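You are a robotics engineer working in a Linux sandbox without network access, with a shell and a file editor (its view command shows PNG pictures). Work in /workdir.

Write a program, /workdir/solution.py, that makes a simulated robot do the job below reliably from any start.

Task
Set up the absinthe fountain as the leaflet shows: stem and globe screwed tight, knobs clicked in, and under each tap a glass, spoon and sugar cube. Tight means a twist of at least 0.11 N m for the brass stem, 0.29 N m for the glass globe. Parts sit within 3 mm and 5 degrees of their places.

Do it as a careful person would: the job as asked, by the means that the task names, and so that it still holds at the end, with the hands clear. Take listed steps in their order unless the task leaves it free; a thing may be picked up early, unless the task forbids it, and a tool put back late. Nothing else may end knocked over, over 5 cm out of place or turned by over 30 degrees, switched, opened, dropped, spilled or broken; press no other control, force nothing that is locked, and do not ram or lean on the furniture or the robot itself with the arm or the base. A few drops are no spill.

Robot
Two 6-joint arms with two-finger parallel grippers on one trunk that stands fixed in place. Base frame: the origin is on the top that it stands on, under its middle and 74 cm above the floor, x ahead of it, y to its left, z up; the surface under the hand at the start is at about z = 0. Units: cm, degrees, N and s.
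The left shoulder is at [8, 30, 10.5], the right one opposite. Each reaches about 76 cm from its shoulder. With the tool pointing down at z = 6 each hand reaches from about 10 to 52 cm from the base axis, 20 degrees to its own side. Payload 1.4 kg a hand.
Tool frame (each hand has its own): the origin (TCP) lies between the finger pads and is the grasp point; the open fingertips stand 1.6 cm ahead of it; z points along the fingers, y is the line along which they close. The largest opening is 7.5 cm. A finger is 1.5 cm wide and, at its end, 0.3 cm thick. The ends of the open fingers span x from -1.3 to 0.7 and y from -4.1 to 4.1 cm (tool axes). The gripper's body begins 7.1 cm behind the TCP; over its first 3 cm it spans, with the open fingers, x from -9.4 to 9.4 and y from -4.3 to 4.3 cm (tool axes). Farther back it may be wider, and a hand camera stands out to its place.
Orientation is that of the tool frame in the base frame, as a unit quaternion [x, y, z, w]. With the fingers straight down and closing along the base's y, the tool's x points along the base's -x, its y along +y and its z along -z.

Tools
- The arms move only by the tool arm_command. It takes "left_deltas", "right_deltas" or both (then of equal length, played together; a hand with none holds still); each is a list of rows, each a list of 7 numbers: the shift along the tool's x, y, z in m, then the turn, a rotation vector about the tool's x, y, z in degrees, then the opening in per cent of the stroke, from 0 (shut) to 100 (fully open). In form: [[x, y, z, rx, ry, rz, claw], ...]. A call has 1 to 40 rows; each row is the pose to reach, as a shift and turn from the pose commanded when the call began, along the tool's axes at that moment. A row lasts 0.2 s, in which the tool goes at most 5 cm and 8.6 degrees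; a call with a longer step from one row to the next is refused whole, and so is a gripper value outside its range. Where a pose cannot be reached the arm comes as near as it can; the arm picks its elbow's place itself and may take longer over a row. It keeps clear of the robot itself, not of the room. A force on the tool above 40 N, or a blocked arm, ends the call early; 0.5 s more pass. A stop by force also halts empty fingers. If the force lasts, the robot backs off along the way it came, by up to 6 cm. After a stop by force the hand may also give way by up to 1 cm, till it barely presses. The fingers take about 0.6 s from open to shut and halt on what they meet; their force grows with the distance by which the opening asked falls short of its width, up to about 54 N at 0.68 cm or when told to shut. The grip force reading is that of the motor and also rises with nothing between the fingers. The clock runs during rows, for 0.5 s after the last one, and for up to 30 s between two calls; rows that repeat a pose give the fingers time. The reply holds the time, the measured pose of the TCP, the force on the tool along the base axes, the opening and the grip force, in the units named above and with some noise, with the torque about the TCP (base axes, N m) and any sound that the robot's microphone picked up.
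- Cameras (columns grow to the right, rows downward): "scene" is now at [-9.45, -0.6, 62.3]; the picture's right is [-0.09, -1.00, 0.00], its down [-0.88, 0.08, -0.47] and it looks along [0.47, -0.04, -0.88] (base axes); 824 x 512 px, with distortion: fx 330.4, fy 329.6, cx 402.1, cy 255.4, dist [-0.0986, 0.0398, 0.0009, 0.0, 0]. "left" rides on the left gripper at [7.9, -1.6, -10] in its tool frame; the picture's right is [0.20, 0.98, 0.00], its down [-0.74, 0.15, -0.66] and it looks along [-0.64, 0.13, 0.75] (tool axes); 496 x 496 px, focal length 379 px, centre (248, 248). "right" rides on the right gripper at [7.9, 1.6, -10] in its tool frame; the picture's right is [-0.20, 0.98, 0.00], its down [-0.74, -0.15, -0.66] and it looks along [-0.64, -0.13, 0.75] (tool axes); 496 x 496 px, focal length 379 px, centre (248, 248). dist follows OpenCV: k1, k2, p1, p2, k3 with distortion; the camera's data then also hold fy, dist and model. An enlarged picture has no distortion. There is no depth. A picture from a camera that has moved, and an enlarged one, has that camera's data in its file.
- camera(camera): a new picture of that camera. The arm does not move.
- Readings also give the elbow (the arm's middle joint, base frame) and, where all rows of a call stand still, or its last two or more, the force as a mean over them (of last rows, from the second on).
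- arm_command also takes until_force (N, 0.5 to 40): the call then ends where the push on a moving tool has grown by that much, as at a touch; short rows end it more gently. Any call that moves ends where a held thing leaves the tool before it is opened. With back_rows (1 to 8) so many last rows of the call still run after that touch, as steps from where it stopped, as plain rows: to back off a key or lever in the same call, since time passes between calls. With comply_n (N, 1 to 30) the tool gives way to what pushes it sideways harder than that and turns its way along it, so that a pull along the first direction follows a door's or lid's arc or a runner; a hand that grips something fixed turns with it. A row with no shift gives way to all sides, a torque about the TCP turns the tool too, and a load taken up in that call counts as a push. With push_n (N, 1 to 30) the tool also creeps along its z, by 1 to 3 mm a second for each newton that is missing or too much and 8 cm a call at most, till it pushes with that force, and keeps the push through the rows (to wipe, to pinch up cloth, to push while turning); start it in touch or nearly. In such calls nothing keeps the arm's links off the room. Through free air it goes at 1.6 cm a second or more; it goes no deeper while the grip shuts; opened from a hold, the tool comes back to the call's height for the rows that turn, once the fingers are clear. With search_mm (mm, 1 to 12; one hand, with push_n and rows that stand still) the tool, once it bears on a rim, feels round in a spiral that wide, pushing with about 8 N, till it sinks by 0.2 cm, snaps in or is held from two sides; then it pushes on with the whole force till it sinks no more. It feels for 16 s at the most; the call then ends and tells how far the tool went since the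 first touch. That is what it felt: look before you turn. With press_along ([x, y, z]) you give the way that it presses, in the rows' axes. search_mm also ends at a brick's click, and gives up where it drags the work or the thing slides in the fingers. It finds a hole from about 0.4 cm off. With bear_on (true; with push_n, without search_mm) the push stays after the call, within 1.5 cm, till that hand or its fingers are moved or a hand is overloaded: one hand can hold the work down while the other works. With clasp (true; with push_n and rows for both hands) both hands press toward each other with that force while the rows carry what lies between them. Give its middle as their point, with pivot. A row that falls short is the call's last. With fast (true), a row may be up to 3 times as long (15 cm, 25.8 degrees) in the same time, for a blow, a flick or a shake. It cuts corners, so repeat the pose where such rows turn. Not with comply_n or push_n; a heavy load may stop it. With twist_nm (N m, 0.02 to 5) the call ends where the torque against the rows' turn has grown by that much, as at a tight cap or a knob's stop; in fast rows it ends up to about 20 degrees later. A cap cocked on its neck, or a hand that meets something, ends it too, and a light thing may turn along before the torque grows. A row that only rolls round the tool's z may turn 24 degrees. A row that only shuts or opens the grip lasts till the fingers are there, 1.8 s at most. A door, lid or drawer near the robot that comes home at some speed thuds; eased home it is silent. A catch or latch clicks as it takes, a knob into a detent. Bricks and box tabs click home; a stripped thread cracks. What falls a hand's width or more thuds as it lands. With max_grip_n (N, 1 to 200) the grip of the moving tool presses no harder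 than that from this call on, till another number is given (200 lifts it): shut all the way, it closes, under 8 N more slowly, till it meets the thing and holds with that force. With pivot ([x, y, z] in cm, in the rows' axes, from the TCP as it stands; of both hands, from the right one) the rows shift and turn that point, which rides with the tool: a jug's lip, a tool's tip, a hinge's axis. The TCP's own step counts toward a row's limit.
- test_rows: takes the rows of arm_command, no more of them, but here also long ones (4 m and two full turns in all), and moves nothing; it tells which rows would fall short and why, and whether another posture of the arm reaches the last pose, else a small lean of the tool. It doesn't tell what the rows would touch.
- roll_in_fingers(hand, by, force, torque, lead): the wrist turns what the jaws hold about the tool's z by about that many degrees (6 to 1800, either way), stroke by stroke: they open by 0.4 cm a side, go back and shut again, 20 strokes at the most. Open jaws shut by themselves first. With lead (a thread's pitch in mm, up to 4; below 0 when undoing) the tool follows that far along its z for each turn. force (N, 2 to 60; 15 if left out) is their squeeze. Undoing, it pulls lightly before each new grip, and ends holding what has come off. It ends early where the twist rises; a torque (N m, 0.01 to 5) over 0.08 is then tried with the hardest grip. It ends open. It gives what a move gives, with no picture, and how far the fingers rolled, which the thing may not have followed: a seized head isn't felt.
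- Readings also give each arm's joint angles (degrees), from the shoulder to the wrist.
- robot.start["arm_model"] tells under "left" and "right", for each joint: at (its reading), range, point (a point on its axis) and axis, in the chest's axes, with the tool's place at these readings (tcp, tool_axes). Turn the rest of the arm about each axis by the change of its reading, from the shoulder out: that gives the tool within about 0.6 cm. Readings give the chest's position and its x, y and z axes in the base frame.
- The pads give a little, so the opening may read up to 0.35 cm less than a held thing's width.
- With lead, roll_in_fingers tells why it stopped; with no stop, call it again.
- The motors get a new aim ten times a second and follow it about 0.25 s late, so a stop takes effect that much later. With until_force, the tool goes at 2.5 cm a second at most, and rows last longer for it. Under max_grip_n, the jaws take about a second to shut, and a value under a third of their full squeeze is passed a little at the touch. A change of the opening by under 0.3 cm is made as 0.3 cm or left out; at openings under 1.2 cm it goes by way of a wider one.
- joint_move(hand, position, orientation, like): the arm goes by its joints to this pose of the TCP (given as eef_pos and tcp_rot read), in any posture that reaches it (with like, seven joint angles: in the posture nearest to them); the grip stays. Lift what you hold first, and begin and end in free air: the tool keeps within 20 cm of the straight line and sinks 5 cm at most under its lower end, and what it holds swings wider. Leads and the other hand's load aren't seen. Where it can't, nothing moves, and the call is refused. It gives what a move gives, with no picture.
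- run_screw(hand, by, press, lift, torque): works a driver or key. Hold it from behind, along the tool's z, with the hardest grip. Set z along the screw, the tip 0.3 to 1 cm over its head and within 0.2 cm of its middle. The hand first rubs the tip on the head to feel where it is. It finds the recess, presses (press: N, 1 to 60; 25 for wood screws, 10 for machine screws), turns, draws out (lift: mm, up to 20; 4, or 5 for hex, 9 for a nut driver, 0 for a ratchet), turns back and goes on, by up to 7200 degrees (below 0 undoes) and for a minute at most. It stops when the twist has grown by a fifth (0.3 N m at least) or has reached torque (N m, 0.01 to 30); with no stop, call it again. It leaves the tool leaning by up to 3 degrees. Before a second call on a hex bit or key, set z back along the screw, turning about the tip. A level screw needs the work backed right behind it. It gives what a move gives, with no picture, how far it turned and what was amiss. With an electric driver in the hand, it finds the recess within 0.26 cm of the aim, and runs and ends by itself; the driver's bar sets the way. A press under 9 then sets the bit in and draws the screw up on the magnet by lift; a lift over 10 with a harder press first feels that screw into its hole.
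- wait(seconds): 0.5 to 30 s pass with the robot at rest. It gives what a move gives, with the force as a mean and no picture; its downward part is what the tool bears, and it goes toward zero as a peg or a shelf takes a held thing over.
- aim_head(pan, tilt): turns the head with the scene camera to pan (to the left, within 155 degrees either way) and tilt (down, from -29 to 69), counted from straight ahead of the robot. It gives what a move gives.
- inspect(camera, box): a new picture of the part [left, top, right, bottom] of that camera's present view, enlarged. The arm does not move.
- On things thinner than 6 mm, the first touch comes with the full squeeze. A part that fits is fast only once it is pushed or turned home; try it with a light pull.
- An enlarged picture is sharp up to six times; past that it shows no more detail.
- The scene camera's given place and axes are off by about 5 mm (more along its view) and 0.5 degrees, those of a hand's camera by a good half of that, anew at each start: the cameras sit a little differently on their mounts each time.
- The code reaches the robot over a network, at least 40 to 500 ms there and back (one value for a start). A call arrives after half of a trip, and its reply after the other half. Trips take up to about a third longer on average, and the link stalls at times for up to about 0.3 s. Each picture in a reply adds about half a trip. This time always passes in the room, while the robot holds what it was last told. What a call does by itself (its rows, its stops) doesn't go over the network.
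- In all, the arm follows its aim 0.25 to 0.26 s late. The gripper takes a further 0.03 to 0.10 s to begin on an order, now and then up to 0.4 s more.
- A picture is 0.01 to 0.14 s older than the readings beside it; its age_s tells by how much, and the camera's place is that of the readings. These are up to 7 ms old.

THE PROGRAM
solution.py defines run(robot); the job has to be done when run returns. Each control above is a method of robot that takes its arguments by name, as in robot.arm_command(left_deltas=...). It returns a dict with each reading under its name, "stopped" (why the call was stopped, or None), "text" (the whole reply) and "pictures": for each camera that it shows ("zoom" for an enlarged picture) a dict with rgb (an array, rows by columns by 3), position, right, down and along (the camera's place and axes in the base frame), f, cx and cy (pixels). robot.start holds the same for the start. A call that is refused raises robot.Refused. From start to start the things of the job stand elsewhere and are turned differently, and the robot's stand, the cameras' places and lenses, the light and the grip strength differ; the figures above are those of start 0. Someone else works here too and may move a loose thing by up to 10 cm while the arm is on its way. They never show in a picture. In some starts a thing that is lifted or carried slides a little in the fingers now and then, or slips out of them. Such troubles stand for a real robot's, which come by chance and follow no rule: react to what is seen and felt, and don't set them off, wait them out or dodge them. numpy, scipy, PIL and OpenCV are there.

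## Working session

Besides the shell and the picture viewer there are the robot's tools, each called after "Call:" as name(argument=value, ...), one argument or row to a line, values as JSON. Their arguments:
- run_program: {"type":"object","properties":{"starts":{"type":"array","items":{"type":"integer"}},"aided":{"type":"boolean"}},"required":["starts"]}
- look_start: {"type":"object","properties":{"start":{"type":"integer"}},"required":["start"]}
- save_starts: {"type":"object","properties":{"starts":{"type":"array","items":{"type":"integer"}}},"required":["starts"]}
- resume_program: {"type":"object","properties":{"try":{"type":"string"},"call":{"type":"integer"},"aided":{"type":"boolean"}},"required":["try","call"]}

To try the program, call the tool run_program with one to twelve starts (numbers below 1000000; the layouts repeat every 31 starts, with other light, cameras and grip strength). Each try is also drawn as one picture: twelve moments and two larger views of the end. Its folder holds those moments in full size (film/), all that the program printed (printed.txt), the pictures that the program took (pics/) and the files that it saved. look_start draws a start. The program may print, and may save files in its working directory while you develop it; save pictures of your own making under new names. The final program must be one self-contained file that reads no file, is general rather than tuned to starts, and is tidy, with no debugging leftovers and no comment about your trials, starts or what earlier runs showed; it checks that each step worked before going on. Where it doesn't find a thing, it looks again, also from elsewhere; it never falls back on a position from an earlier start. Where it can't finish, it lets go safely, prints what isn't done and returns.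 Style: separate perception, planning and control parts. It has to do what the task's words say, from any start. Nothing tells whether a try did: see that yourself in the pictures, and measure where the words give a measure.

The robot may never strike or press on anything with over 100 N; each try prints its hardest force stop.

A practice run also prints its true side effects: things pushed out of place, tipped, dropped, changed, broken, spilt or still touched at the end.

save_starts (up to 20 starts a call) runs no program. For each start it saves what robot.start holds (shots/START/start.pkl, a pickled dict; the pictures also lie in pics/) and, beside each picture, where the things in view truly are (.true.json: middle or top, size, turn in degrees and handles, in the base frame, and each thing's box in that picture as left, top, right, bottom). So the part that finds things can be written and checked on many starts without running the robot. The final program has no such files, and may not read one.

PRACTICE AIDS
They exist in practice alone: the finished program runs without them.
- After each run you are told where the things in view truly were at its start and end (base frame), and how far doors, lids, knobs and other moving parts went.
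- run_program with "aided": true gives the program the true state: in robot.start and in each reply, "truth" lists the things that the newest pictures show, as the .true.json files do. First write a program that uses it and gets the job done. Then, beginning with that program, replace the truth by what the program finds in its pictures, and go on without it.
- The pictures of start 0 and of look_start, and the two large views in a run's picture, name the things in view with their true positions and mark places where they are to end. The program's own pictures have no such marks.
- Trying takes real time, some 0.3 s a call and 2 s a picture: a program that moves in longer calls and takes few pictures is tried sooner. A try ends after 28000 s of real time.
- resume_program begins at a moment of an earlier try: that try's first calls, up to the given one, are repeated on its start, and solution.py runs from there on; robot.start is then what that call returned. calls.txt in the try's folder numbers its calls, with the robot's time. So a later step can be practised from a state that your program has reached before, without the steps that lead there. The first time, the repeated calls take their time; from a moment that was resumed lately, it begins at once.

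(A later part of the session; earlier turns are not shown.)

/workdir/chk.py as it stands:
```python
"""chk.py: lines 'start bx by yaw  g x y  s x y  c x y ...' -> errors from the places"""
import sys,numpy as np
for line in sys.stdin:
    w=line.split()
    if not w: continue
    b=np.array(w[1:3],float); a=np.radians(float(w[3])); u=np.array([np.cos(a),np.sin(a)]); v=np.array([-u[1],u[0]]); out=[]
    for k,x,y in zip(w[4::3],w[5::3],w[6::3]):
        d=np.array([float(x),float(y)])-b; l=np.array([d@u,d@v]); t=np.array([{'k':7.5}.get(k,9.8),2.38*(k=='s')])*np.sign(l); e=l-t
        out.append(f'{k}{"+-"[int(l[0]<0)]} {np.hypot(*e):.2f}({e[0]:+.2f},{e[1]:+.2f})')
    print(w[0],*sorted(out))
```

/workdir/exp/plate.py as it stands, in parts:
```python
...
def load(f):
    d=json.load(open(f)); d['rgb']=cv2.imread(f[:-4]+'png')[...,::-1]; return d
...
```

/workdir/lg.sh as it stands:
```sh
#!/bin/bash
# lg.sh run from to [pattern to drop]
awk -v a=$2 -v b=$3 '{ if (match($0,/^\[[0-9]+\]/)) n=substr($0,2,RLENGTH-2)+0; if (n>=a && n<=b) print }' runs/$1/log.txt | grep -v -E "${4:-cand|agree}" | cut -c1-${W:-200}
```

View /tmp/t.png

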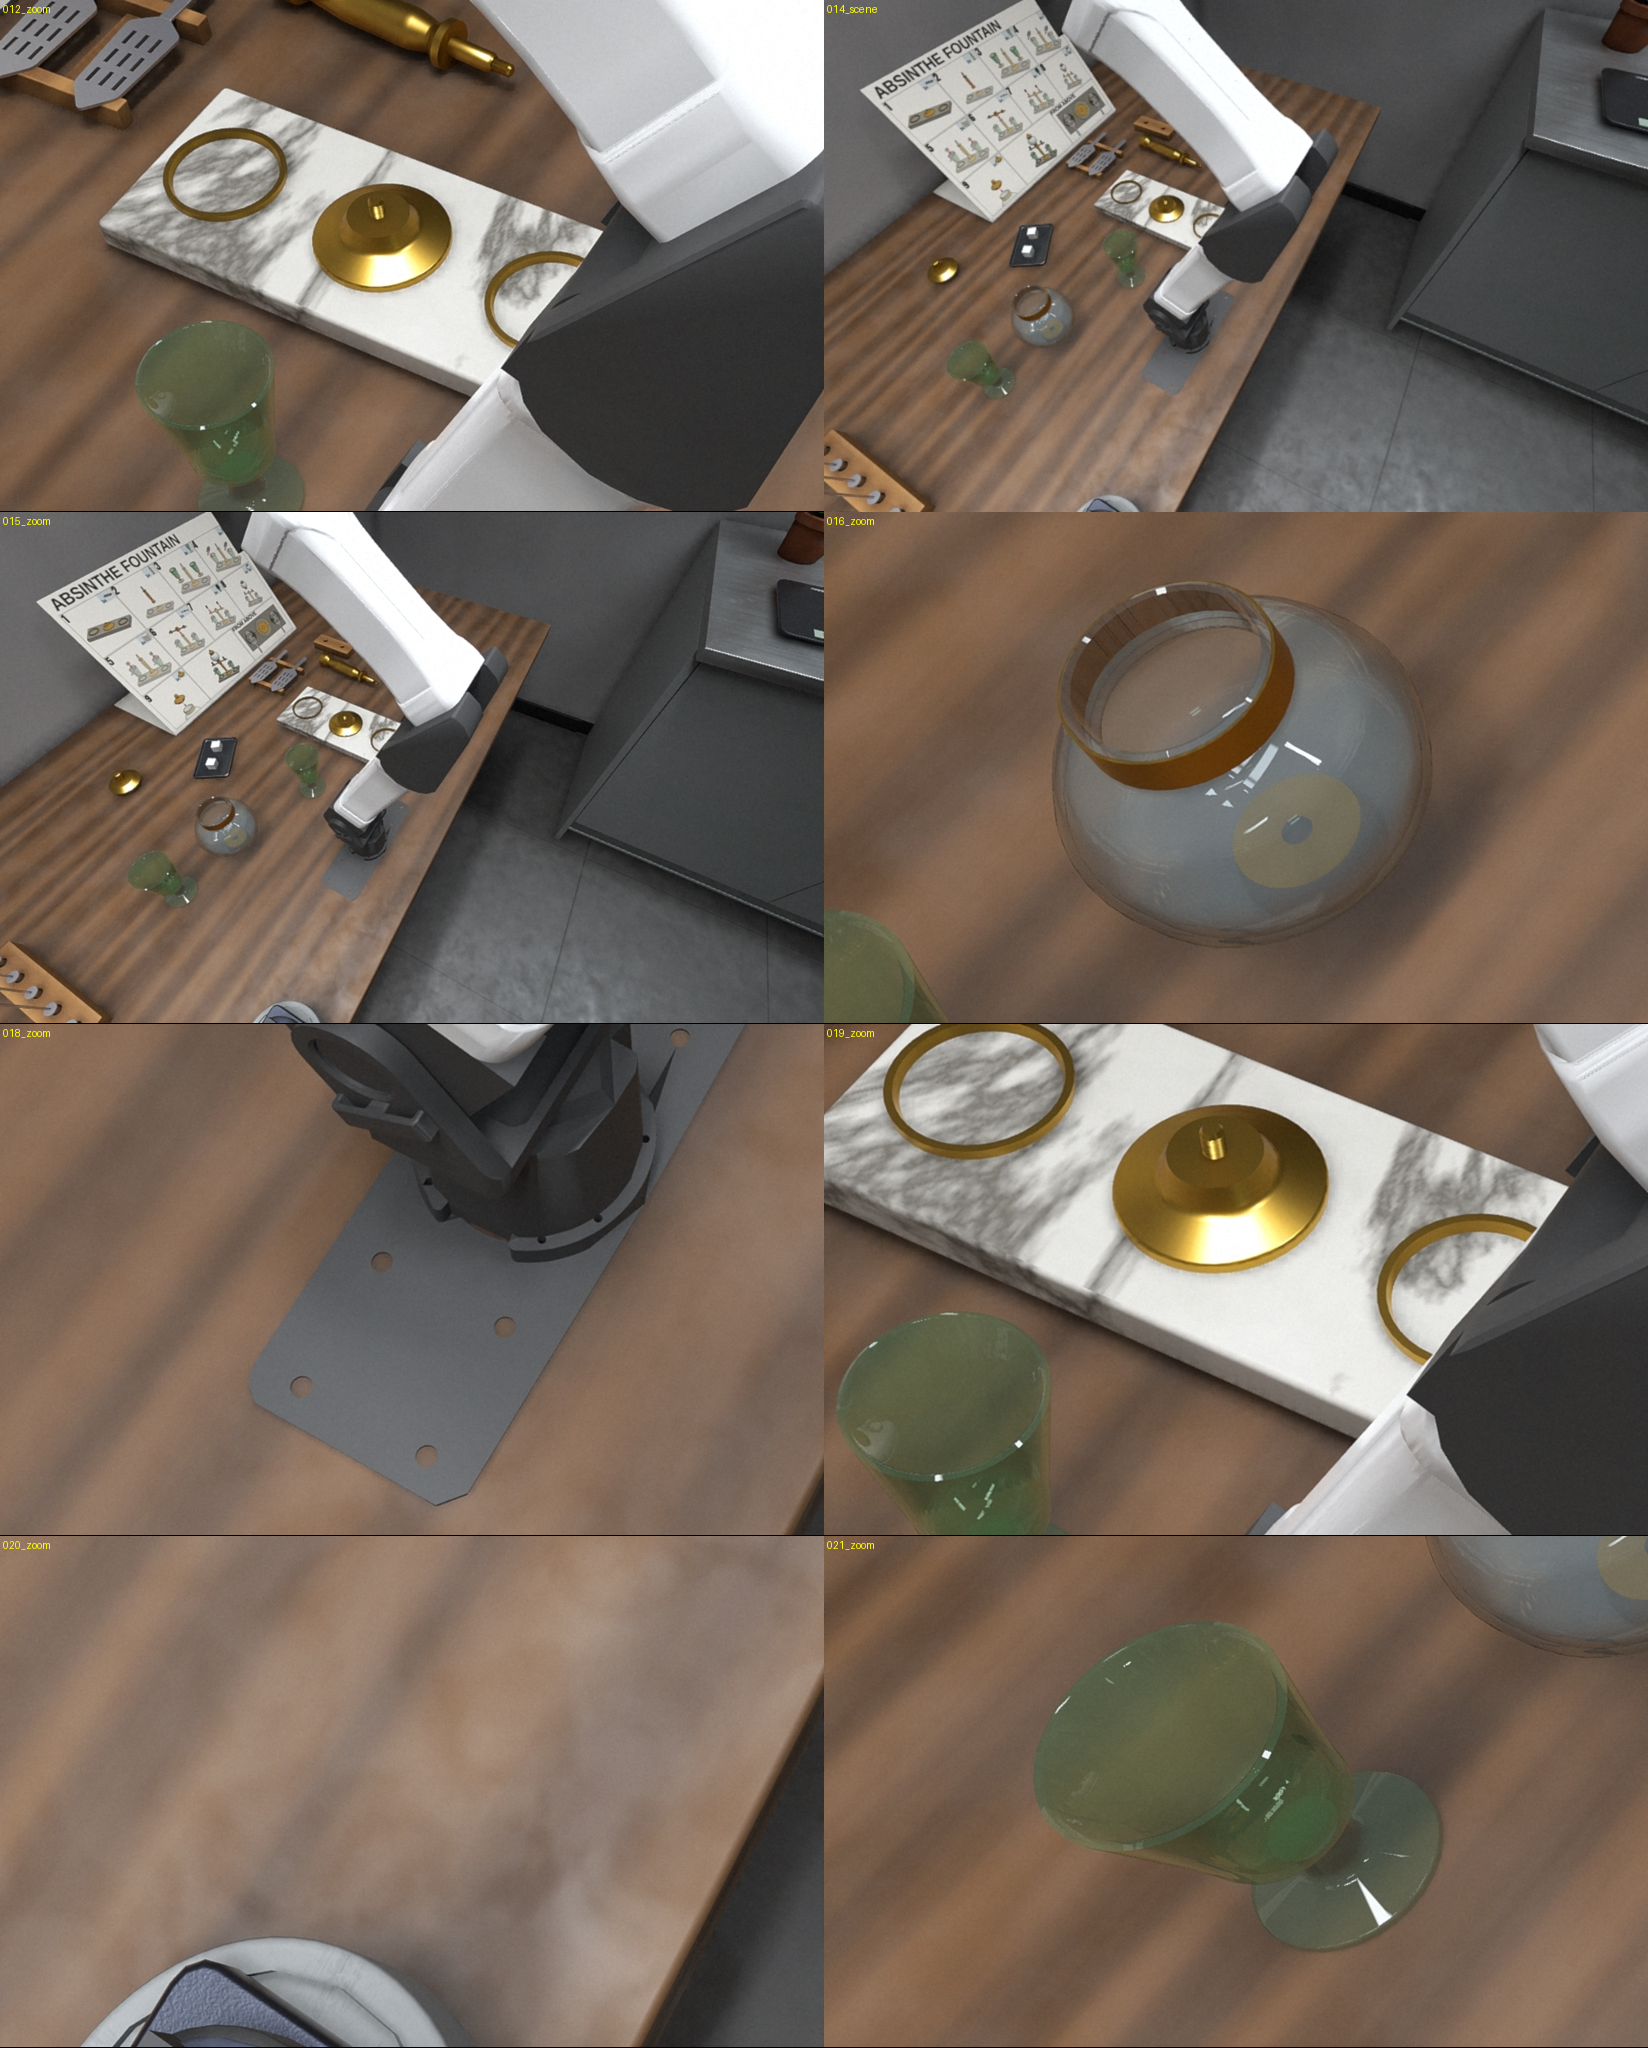

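```bash
cd /workdir && cat > exp/s3.py <<'E'
import glob,json,collections,pickle
L=collections.defaultdict(set)
for f in glob.glob('/workdir/shots/*/pics/*.true.json')+glob.glob('/workdir/shots/*/*.true.json'):
    d=json.load(open(f)); d=d if isinstance(d,list) else d.get('things',d)
    for t in d:
        if 'leaflet' in t['name'] or 'sheet' in t['name']: L[t['name']].add((t['centre'][0],t['centre'][1],t['yaw']))
for f in glob.glob('/workdir/data/survey*.pkl'):
    for t in pickle.load(open(f,'rb'))[0]:
        if 'leaflet' in t['name'] or 'sheet' in t['name']: L[t['name']].add((t['centre'][0],t['centre'][1],t['yaw']))
for k,v in L.items(): print(k,sorted(v))
E
python exp/s3.py; cat exp/sv.py | head -50
```

```text
fountain leaflet [(62.8, 18.3, -89.0), (63.6, 22.0, -90.0), (63.8, 24.1, -92.0), (64.5, 10.8, -89.0)]
"""old survey data as views and true things"""
from dev import *
KIND.update({'small wooden block':'block','spoon rest':'rest','sugar dish':'dish','pick block':'pick block'})
def unpack(p): return dict(p,rgb=cv2.imdecode(p['rgb'],1))
class Old:
    def __init__(s,n):
        s.truth,s.data,s.reply,_=pickle.load(open(f'/workdir/data/survey{n}.pkl','rb')); s.arms=[Arm('left',1),Arm('right',-1)]
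        for a in s.arms: a.read(s.reply)
        s.block=[t for a in s.arms for t in a.body()]; s.head=Frame(np.eye(4),None); s.frames=[Frame(camera_pose(d[1])) for d in s.data]
    def view(s,k,j=None):
        p=unpack(s.data[k][2] if j is None else s.data[k][3][j]); return View(p,Frame(inverse(camera_pose(s.data[k][1]))@camera_pose(p),None,s.frames[k]),s.block)
    def things(s):
        out=[]
        for t in s.truth:
            k=KIND.get(t['name']); c=np.array(t['centre'])
            if k is None: continue
            if k in('stem','knob'): T=shift(*c)@rot_z(t['yaw'])@rot_y(t['tilt'])@shift(0,0,-t['size'][2]/2)
            else: T=shift(c[0],c[1],t['foot_top_z'][0])@rot_z(t['yaw'])@shift(0,2.38*(k=='spoon'),0)
            th=Thing(k,Frame()); stand(th,T,.05,.5); out.append(th)
        return out
    def calibrate(s,things):
        base=things[0]; 
        for k in(1,0,2):
            F=s.frames[k]; F.reset(spread=(.5,.5,1,.5,.5,.5)); V=s.view(k); Fit([(V,t) for t in things if t.kind in('base','globe','glass','lid','crossarm')],things); F.reset()
```

```bash
cd /workdir && python chk.py <<'E'
99 29.9 18.0 -94 g 29.3 8.2 g 30.6 27.9 s 32.9 27.6 s 31.6 8.0 c 30.4 27.7 c 29.2 8.2 k 30.4 25.5 k 29.5 10.5
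100 32.5 -18.7 -90 g 32.6 -8.9 g 32.6 -28.5 s 30.0 -28.5 s 30.2 -8.9 c 32.5 -28.6 c 32.6 -9.0 k 32.5 -11.2 k 32.5 -26.2
102 15.4 2.2 -88.5 g 15.1 12.0 g 15.7 -7.6 s 17.5 11.9 s 18.1 -7.5 c 15.6 -7.7 c 15.2 11.9 k 15.7 -5.3 k 15.0 9.7
103 32.1 2.1 -85 g 31.2 11.8 g 33.0 -7.6 s 29.0 11.7 s 30.6 -7.8 c 31.4 11.8 c 33.1 -7.5 k 31.3 9.6 k 32.8 -5.3
E
W=200 ./lg.sh 061_start103 320 395 | grep -v "^\[[0-9]*\] *\(park\|lower\)" | head -60
```

```text
99 c+ 0.03(+0.02,-0.01) c- 0.20(+0.09,-0.18) g+ 0.09(+0.02,+0.09) g- 0.12(-0.12,+0.01) k+ 0.12(+0.01,+0.12) k- 0.03(-0.02,-0.02) s+ 0.06(+0.06,+0.01) s- 0.06(+0.01,-0.06)
100 c+ 0.10(+0.10,-0.00) c- 0.14(+0.10,+0.10) g+ 0.10(+0.00,+0.10) g- 0.10(+0.00,+0.10) k+ 0.00(+0.00,-0.00) k- 0.00(+0.00,+0.00) s+ 0.12(+0.00,-0.12) s- 0.08(+0.00,+0.08)
102 c+ 0.12(+0.10,-0.06) c- 0.11(+0.10,+0.05) g+ 0.04(+0.00,+0.04) g- 0.04(-0.00,-0.04) k+ 0.10(+0.01,+0.10) k- 0.20(-0.01,-0.20) s+ 0.07(-0.03,+0.07) s- 0.16(+0.16,-0.03)
103 c+ 0.22(-0.15,+0.16) c- 0.17(+0.08,+0.15) g+ 0.08(-0.06,+0.05) g- 0.08(+0.06,-0.05) k+ 0.09(-0.07,+0.05) k- 0.15(-0.04,-0.14) s+ 0.07(-0.07,+0.02) s- 0.13(-0.03,+0.13)
[320]    fit 1.2s base 0.80/0.76 mv 0.00,0.1; stem 0.68/0.00 mv 0.01,0.1; glass 0.50/0.00 mv 0.02,0.1; glass 0.67/0.69 mv 0.01,0.1; spoon 0.64/0.74 mv 0.09,0.0;
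[320]     revise spoon 0.70 seen 2.00 MOVED 0.01,0.1 
[320]   -> True [0.1  0.46] None
[320]
        REVIEW
        stem [-0.02  0.02  0.01]0.1
        glass [ 0.04 -0.06 -0.  ]0.1
        glass [-0.08  0.01 -0.  ]0.3
        spoon [-0.09 -0.04  0.02]0.5
[320] == PLACE spoon cpu 138
[323] take spoon[ 48.6 -10.2   1.7] right tilt 12 at [-0.  -7.1  0.9]
[323] reach spoon[ 48.6 -10.2   1.7] right tilt 12 at [-0.  -7.1  0.9] 
[326]    fit 0.4s spoon 0.72/0.74 mv 0.03,0.2; tool [-0.11  0.02 -0.06  0.02 -0.16  0.24]
[333]    width 0.9
[337]    fit 0.2s spoon 0.59 mv 0.23,0.4;
[337]    fit 0.3s spoon 0.68/0.58 mv 0.14,0.9; tool [-0.1   0.02  0.04  0.02  0.07 -0.06]
[337]     revise spoon 0.65 seen 1.45   w 0.9
[337] carry right goal[32.9 -7.5 12.1]
[338] line_up right goal[32.9 -7.5 12.1] 0.70 
[340]    fit 0.2s spoon 0.69 mv 0.18,0.4;
[340]    fit 1.3s base 0.78/0.79 mv 0.03,0.1; stem 0.66/0.74 mv 0.03,0.1; glass 0.66/0.63 mv 0.08,0.1; spoon 0.67/0.63 mv 0.53,0.7; tool [-0.48  0.07  0.11 -0.35 -0.51 -0.02]
[340]     revise spoon 0.67 seen 0.56   w 0.9
[345]    fit 0.1s spoon 0.66 mv 0.17,0.2;
[345]    fit 1.1s base 0.77/0.80 mv 0.03,0.0; stem 0.67/0.72 mv 0.03,0.0; glass 0.66/0.63 mv 0.04,0.0; spoon 0.68/0.00 mv 0.53,2.8; tool [-0.26  0.16  0.02 -0.09 -0.16 -0.15]
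[345]     revise spoon 0.43 seen 0.53   w 0.9
[349]    fit 0.1s spoon 0.66 mv 0.20,0.3;
[349]    fit 0.9s base 0.76/0.79 mv 0.02,0.0; stem 0.66/0.73 mv 0.02,0.0; glass 0.65/0.54 mv 0.03,0.0; spoon 0.67/0.46 mv 0.49,3.9; tool [-0.09  0.06  0.04 -0.24 -0.3  -0.2 ]
[349]     revise spoon 0.53 seen 0.43   w 0.9
[354]    fit 0.1s spoon 0.61 mv 0.14,0.4;
[354]    fit 0.9s base 0.74/0.78 mv 0.02,0.0; stem 0.67/0.73 mv 0.02,0.0; glass 0.68/0.65 mv 0.02,0.0; spoon 0.73/0.61 mv 0.21,0.5; tool [-0.14 -0.03  0.07 -0.03  0.04 -0.1 ]
[354]     revise spoon 0.65 seen 0.53   w 0.9
[360]    fit 0.1s spoon 0.64 mv 0.15,0.3;
[360]    fit 1.0s base 0.76/0.80 mv 0.02,0.0; stem 0.66/0.71 mv 0.02,0.0; glass 0.68/0.63 mv 0.02,0.0; spoon 0.64/0.00 mv 0.32,2.4; tool [-0.07  0.06  0.04  0.07  0.1   0.05]
[360]     revise spoon 0.42 seen 0.54   w 0.9
[364]    fit 0.2s spoon 0.64 mv 0.16,0.4;
[364]    fit 1.1s base 0.75/0.80 mv 0.02,0.0; stem 0.66/0.71 mv 0.02,0.0; glass 0.66/0.59 mv 0.02,0.0; spoon 0.75/0.64 mv 0.24,0.5; tool [-0.04  0.05  0.01 -0.04  0.04 -0.25]
[364]     revise spoon 0.66 seen 0.53   w 0.9
[369]    fit 0.1s spoon 0.65 mv 0.18,0.2;
[369]    fit 1.0s base 0.76/0.79 mv 0.01,0.0; stem 0.67/0.71 mv 0.01,0.0; glass 0.65/0.66 mv 0.02,0.0; spoon 0.73/0.54 mv 0.31,1.9; tool [-0.03 -0.09  0.05 -0.04  0.05 -0.03]
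[369]     revise spoon 0.59 seen 0.56   w 0.9
[376]    fit 0.1s spoon 0.65 mv 0.17,0.4;
[376]    fit 0.8s base 0.78/0.79 mv 0.01,0.0; stem 0.70/0.72 mv 0.01,0.0; glass 0.63/0.62 mv 0.01,0.0; spoon 0.73/0.62 mv 0.27,0.1; tool [ 0.08  0.02  0.04 -0.11 -0.11 -0.11]
[376]     revise spoon 0.65 seen 0.52   w 0.9
[379]   ^ at fill>insert>line_up
[379] SETBACK the spoon could not be lined up
[379] rise right 3.00
[382]    fit 0.1s spoon 0.63 mv 0.20,0.4;
[382]    fit 0.2s spoon 0.79/0.61 mv 0.31,0.5; tool [ 0.24 -0.17  0.04  0.17  0.08  0.19]
[382]     revise spoon 0.64 seen 0.53   w 0.9
[382] == PLACE spoon cpu 158
[382] carry right goal[32.8 -7.6 12. ]
[383] line_up right goal[32.8 -7.6 12. ] 0.70 
[385]    fit 0.1s spoon 0.65 mv 0.04,0.4;
[385]    fit 1.1s base 0.77/0.80 mv 0.01,0.0; stem 0.69/0.72 mv 0.01,0.0; glass 0.68/0.66 mv 0.01,0.0; spoon 0.76/0.66 mv 0.15,0.5; tool [-0.11 -0.03  0.02 -0.07  0.03 -0.01]
[385]     revise spoon 0.69 seen 0.53   w 0.9
[389]    fit 0.1s spoon 0.64 mv 0.04,0.4;
[389]    fit 1.2s base 0.77/0.81 mv 0.01,0.0; stem 0.69/0.72 mv 0.01,0.0; glass 0.65/0.65 mv 0.01,0.0; spoon 0.74/0.64 mv 0.11,0.6; tool [-0.06 -0.01  0.04 -0.08  0.07 -0.03]
[389]     revise spoon 0.67 seen 0.55   w 0.9
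[391] let_go right
[395]    fit 2.1s base 0.75/0.82 mv 0.39,0.2; stem 0.68/0.73 mv 0.39,0.2; glass 0.63/0.62 mv 0.36,0.1; glass 0.72/0.00 mv 0.42,0.2; spoon 0.75/0.69 mv 0.30,0.3; spoon 0.74/0.00 mv 0.39,0.1; tool [ 0.1
```

```bash
cd /workdir && W=210 ./lg.sh 061_start100 293 432 | grep -v "^\[[0-9]*\] *\(park\|revise stem\|revise glass\)" | cut -c1-210 | head -120
```

```text
[295]    fit 0.2s spoon 0.73 mv 0.12,0.5;
[295]    fit 0.3s spoon 0.70/0.73 mv 0.16,0.5; tool [-0.04  0.01  0.02  0.04 -0.06  0.06]
[295]     revise spoon 0.72 seen 1.26   w 0.89
[295] carry right goal[32.3 -8.7 12.2]
[296] line_up right goal[32.3 -8.7 12.2] 0.70 
[298]    fit 0.1s spoon 0.49 mv 0.19,0.2;
[298]     revise spoon 0.50 seen 0.38   w 0.89
[298]    fit 1.0s base 0.71/0.79 mv 0.01,0.2; stem 0.73/0.66 mv 0.01,0.2; glass 0.65/0.57 mv 0.03,0.2; spoon 0.00/0.47 mv 0.32,2.4; tool [-0.06 -0.07 -0.03  0.15  0.12  0.06]
[298]     revise spoon 0.47 seen 0.38   w 0.89
[305]    fit 0.1s spoon 0.54 mv 0.15,0.3;
[305]     revise spoon 0.55 seen 0.38   w 0.89
[305]    fit 0.7s base 0.69/0.79 mv 0.01,0.0; stem 0.71/0.65 mv 0.00,0.0; glass 0.63/0.55 mv 0.01,0.0; spoon 0.00/0.54 mv 0.10,0.3; tool [-0.03 -0.02 -0.01  0.19  0.03  0.08]
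[305]     revise spoon 0.55 seen 0.37   w 0.89
[309]    fit 0.1s spoon 0.51 mv 0.18,0.1;
[309]     revise spoon 0.52 seen 0.38   w 0.89
[309]    fit 0.9s base 0.69/0.81 mv 0.01,0.0; stem 0.72/0.66 mv 0.01,0.0; glass 0.68/0.59 mv 0.01,0.0; spoon 0.00/0.51 mv 0.16,0.1; tool [ 0.04 -0.   -0.02  0.13  0.05  0.01]
[309]     revise spoon 0.52 seen 0.38   w 0.89
[309] lower right goal[32.3 -8.7 12.2] 0.10
[311] let_go right
[315]    fit 1.9s base 0.80/0.80 mv 0.02,0.1; stem 0.69/0.60 mv 0.03,0.1; glass 0.67/0.60 mv 0.04,0.1; glass 0.55/0.54 mv 0.04,0.1; spoon 0.77/0.74 mv 0.03,0.1; spoon 0.00/0.60 mv 0.13,0.1; tool [-0.05 -0.06 -0
[315]     revise spoon 0.77 seen 1.10 MOVED 0.05,0.2 
[315]     revise spoon 0.54 seen 0.87 MOVED 0.02,0.1 
[315] examine spoon
[315] close_views spoon[29.8 -8.7 12.3] 
[317]    fit 0.5s base 0.86 mv 0.01,0.0; stem 0.62 mv 0.00,0.0; glass 0.00 mv 0.01,0.0; glass 0.60 mv 0.01,0.1; spoon 0.00 mv 0.01,0.0; tool [-0.08  0.04 -0.05  0.08  0.    0.1 ]
[320]    fit 0.3s base 0.83 mv 0.00,0.1; stem 0.00 mv 0.00,0.1; glass 0.00 mv 0.01,0.1; glass 0.60 mv 0.01,0.1; spoon 0.00 mv 0.01,0.1; tool [-0.11 -0.01 -0.01  0.15 -0.49  0.37]
[321]    fit 1.1s base 0.82/0.74 mv 0.00,0.1; stem 0.00/0.00 mv 0.00,0.1; glass 0.00/0.00 mv 0.01,0.1; glass 0.66/0.62 mv 0.02,0.1; spoon 0.00/0.00 mv 0.02,0.1; spoon 0.69/0.75 mv 0.04,0.3;
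[321]     revise spoon 0.73 seen 2.00 MOVED 0.01,0.1 
[321]   -> False [0.21 0.09] None
[321]
        REVIEW
        stem [-0.02  0.01  0.03]0.0
        glass [ 0.01 -0.02 -0.  ]0.1
        glass [ 0.07 -0.12  0.  ]0.2
        spoon [-0.07  0.05 -0.01]0.2
        spoon! [0.08 0.12 0.01]0.1
[321]   ^ at fill
[321] SETBACK the spoon is not quite in its place
[321] == PLACE spoon cpu 177
[322] take spoon[29.8 -8.6 12.3] left tilt 24 at [-0.  -7.2  0.8] 0.60 
[322] reach spoon[29.8 -8.6 12.3] left tilt 24 at [-0.  -7.2  0.8] 
[325]    fit 0.6s base 0.00/0.84 mv 0.00,0.0; stem 0.00/0.62 mv 0.01,0.1; glass 0.00/0.73 mv 0.00,0.0; spoon 0.00/0.80 mv 0.06,0.1; tool [-0.16  0.15 -0.02 -0.38 -0.13 -0.11]
[332]    width 0.97
[335]    fit 0.1s spoon 0.81 mv 0.20,2.0;
[335]    fit 0.1s spoon 0.00/0.81 mv 0.20,2.0; tool [ 0.  0. -0.  0.  0.  0.]
[335]     revise spoon 0.81 seen 0.62   w 0.97
[335] set_down left goal[32.4 -8.7 12.2]  0.10
[335] line_up left goal[32.4 -8.7 12.2] 0.70  0.08
[337]    fit 0.1s spoon 0.81 mv 0.00,0.3;
[337]    fit 0.5s base 0.00/0.83 mv 0.00,0.0; stem 0.00/0.56 mv 0.01,0.0; glass 0.00/0.73 mv 0.00,0.0; spoon 0.00/0.81 mv 0.25,0.4; tool [-0.17  0.12 -0.1  -0.23 -0.16  0.13]
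[337]     revise spoon 0.81 seen 0.62   w 0.97
[343]    fit 0.1s spoon 0.77 mv 0.04,0.2;
[343]    fit 0.5s base 0.00/0.83 mv 0.00,0.0; stem 0.00/0.61 mv 0.01,0.0; glass 0.00/0.80 mv 0.00,0.0; spoon 0.00/0.77 mv 0.13,0.3; tool [-0.11  0.08 -0.05 -0.17 -0.11  0.08]
[343]     revise spoon 0.77 seen 0.62   w 0.97
[343] lower left goal[32.4 -8.7 12.2] 0.10
[348] let_go left 
[352]    fit 1.0s base 0.70/0.76 mv 0.82,0.4; stem 0.00/0.61 mv 0.84,0.3; glass 0.00/0.00 mv 0.87,0.4; glass 0.00/0.78 mv 0.46,0.5; spoon 0.00/0.00 mv 0.90,0.4; spoon 0.00/0.80 mv 0.66,0.3; tool [ 0.36  0.26  0
[352]     revise spoon 0.00 seen 0.00 MOVED 0.03,0.2 
[352]     revise spoon 0.81 seen 0.62 MOVED 0.04,0.1 
[352] examine glass
[352] close_views glass[32.8 -8.9  7.2] 
[355]    fit 0.4s base 0.71 mv 0.01,0.1; stem 0.71 mv 0.03,0.2; glass 0.00 mv 0.01,0.1; spoon 0.00 mv 0.02,0.1; spoon 0.64 mv 0.08,0.1; tool [-0.15 -0.35  0.03  1.02 -0.57 -0.05]
[358]    fit 0.5s base 0.74 mv 0.01,0.0; stem 0.00 mv 0.01,0.0; glass 0.00 mv 0.01,0.0; spoon 0.00 mv 0.01,0.0; spoon 0.75 mv 0.01,0.0; tool [ 0.19  0.13  0.16 -0.09  0.29 -0.33]
[359]    fit 1.0s base 0.77/0.64 mv 0.01,0.3; stem 0.00/0.00 mv 0.01,0.3; glass 0.00/0.00 mv 0.02,0.3; spoon 0.00/0.00 mv 0.05,0.3; spoon 0.65/0.69 mv 0.04,0.3; glass 0.61/0.66 mv 0.27,0.7;
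[359]   -> True [0.15 0.35] None
[359] examine spoon
[359] close_views spoon[30.6 -9.  12.3] 
[361]    fit 0.4s base 0.86 mv 0.00,0.0; stem 0.74 mv 0.02,0.1; glass 0.00 mv 0.00,0.0; glass 0.58 mv 0.07,0.0; spoon 0.00 mv 0.01,0.0; tool [-0.03 -0.33 -0.02  0.42 -0.12 -0.15]
[364]    fit 0.4s base 0.81 mv 0.01,0.2; stem 0.41 mv 0.01,0.2; glass 0.00 mv 0.02,0.2; glass 0.54 mv 0.02,0.1; spoon 0.00 mv 0.04,0.2; tool [ 0.27  0.03  0.09 -0.01 -0.53 -0.08]
[365]    fit 1.2s base 0.80/0.74 mv 0.01,0.1; stem 0.00/0.56 mv 0.01,0.2; glass 0.00/0.00 mv 0.00,0.1; glass 0.67/0.58 mv 0.01,0.1; spoon 0.00/0.00 mv 0.02,0.1; spoon 0.72/0.76 mv 0.14,0.2;
[365]     revise spoon 0.75 seen 2.00 MOVED 0.02,0.1 
[365]   -> False [0.3  0.35] None
[365]
        REVIEW
        stem [ 0.03  0.03 -0.07]0.2
        glass [ 0.01 -0.02 -0.  ]0.1
        glass [ 0.09 -0.11 -0.  ]0.2
        spoon [-0.07  0.05 -0.01]0.2
        spoon! [ 0.19 -0.24  0.  ]0.4
[365]   ^ at fill
[365] SETBACK the spoon is not quite in its place
[365] == PLACE spoon cpu 188
[366] take spoon[30.7 -9.1 12.2] left tilt 24 at [-0.  -7.2  0.8] 0.60 
[366] reach spoon[30.7 -9.1 12.2] left tilt 24 at [-0.  -7.2  0.8] 
[369]    fit 0.9s base 0.00/0.84 mv 0.00,0.0; stem 0.00/0.69 mv 0.00,0.1; glass 0.00/0.76 mv 0.02,0.2; spoon 0.00/0.81 mv 0.08,0.2; tool [ 0.27  0.27  0.25 -0.23  0.22 -0.36]
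[376]    width 0.97
[379]    fit 0.2s spoon 0.79 mv 0.14,0.7;
[379]    fit 0.1s spoon 0.00/0.79 mv 0.13,0.7; tool [ 0.  0. -0. -0.  0.  0.]
[379]     revise spoon 0.79 seen 0.65   w 0.97
[379] set_down left goal[32.9 -9.2 12.1]  0.10
[379] line_up left goal[32.9 -9.2 12.1] 0.70  0.08
[381]    fit 0.2s spoon 0.79 mv 0.01,0.3;
[381]    fit 0.6s base 0.00/0.83 mv 0.00,0.0; stem 0.00/0.62 mv 0.00,0.0; glass 0.00/0.79 mv 0.01,0.0; spoon 0.00/0.79 mv 0.32,0.4; tool [ 0.13  0.28  0.1  -0.08  0.07 -0.18]
[381]     revise spoon 0.78 seen 0.65   w 0.97
[386]    fit 0.2s spoon 0.80 mv 0.04,0.3;
[386]    fit 0.7s base 0.00/0.84 mv 0.00,0.0; stem 0.00/0.64 mv 0.00,0.0; glass 0.00/0.79 mv 0.00,0.0; spoon 0.00/0.80 mv 0.21,0.5; tool [ 0.15  0.15  0.12  0.06  0.02 -0.22]
[386]     revise spoon 0.79 seen 0.64   w 0.97
[389]    fit 0.2s spoon 0.80 mv 0.05,0.4;
[389]    fit 0.5s base 0.00/0.83 mv 0.00,0.0; stem 0.00/0.62 mv 0.00,0.0; glass 0.00/0.77 mv 0.00,0.0; spoon 0.00/0.80 mv 0.14,0.5; tool [ 0.12  0.1   0.08  0.12  0.01 -0.24]
[389]     revise spoon 0.79 seen 0.64   w 0.97
[389] lower left goal[32.9 -9.2 12.1] 0.10
[394] let_go left 
[398]    fit 1.1s base 0.69/0.81 mv 0.18,0.4; stem 0.00/0.64 mv 0.20,0.4; glass 0.00/0.00 mv 0.19,0.4; glass 0.00/0.67 mv 0.16,0.6; spoon 0.00/0.00 mv 0.25,0.4; spoon 0.00/0.80 mv 0.16,0.5; tool [ 0.06  0.01  0
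[398]     revise spoon 0.00 seen 0.00 MOVED 0.03,0.2 
[398]     revise spoon 0.78 seen 0.67 MOVED 0.00,0.0 
[398] examine glass
[398] close_views glass[33.  -9.   7.1] 
[401]    fit 0.4s base 0.76 mv 0.00,0.0; stem 0.67 mv 0.01,0.1; glass 0.00 mv 0.01,0.0; spoon 0.00 mv 0.01,0.0; spoon 0.65 mv 0.09,0.0; tool [-0.15 -0.21  0.06  0.68 -0.38  0.11]
[404]    fit 0.6s base 0.76 mv 0.01,0.1; stem 0.62 mv 0.01,0.1; glass 0.66 mv 0.03,0.1; spoon 0.45 mv 0.08,0.5; spoon 0.63 mv 0.03,0.2; tool [-0.22 -0.15  0.28  0.38  0.13 -0.09]
[405]    fit 0.8s base 0.80/0.73 mv 0.01,0.2; stem 0.00/0.67 mv 0.04,0.2; glass 0.00/0.00 mv 0.02,0.2; spoon 0.00/0.00 mv 0.03,0.2; spoon 0.67/0.61 mv 0.04,0.2; glass 0.65/0.57 mv 0.30,0.5;
[405]   -> True [0.12 0.48] None
[405] examine spoon
[405] close_views spoon[30.6 -9.2 12.3] 
[407]    fit 0.3s base 0.85 mv 0.00,0.1; stem 0.69 mv 0.01,0.1; glass 0.00 mv 0.00,0.1; glass 0.57 mv 0.06,0.1; spoon 0.00 mv 0.01,0.1; tool [-0.03 -0.13 -0.02  0.24 -0.25  0.03]
[410]    fit 0.3s base 0.81 mv 0.01,0.1; stem 0.00 mv 0.01,0.1; glass 0.00 mv 0.01,0.1; glass 0.59 mv 0.02,0.1; spoon 0.00 mv 0.02,0.1; tool [ 0.03  0.1   0.09  0.11 -0.36  0.05]
[411]    fit 1.3s base 0.81/0.73 mv 0.00,0.1; stem 0.00/0.00 mv 0.00,0.1; glass 0.00/0.00 mv 0.00,0.1; glass 0.66/0.64 mv 0.01,0.1; spoon 0.00/0.00 mv 0.01,0.1; spoon 0.70/0.76 mv 0.07,0.1;
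[411]     revise spoon 0.74 seen 2.00 MOVED 0.01,0.0 
[411]   -> True [0.12 0.46] None
[411]
        REVIEW
```

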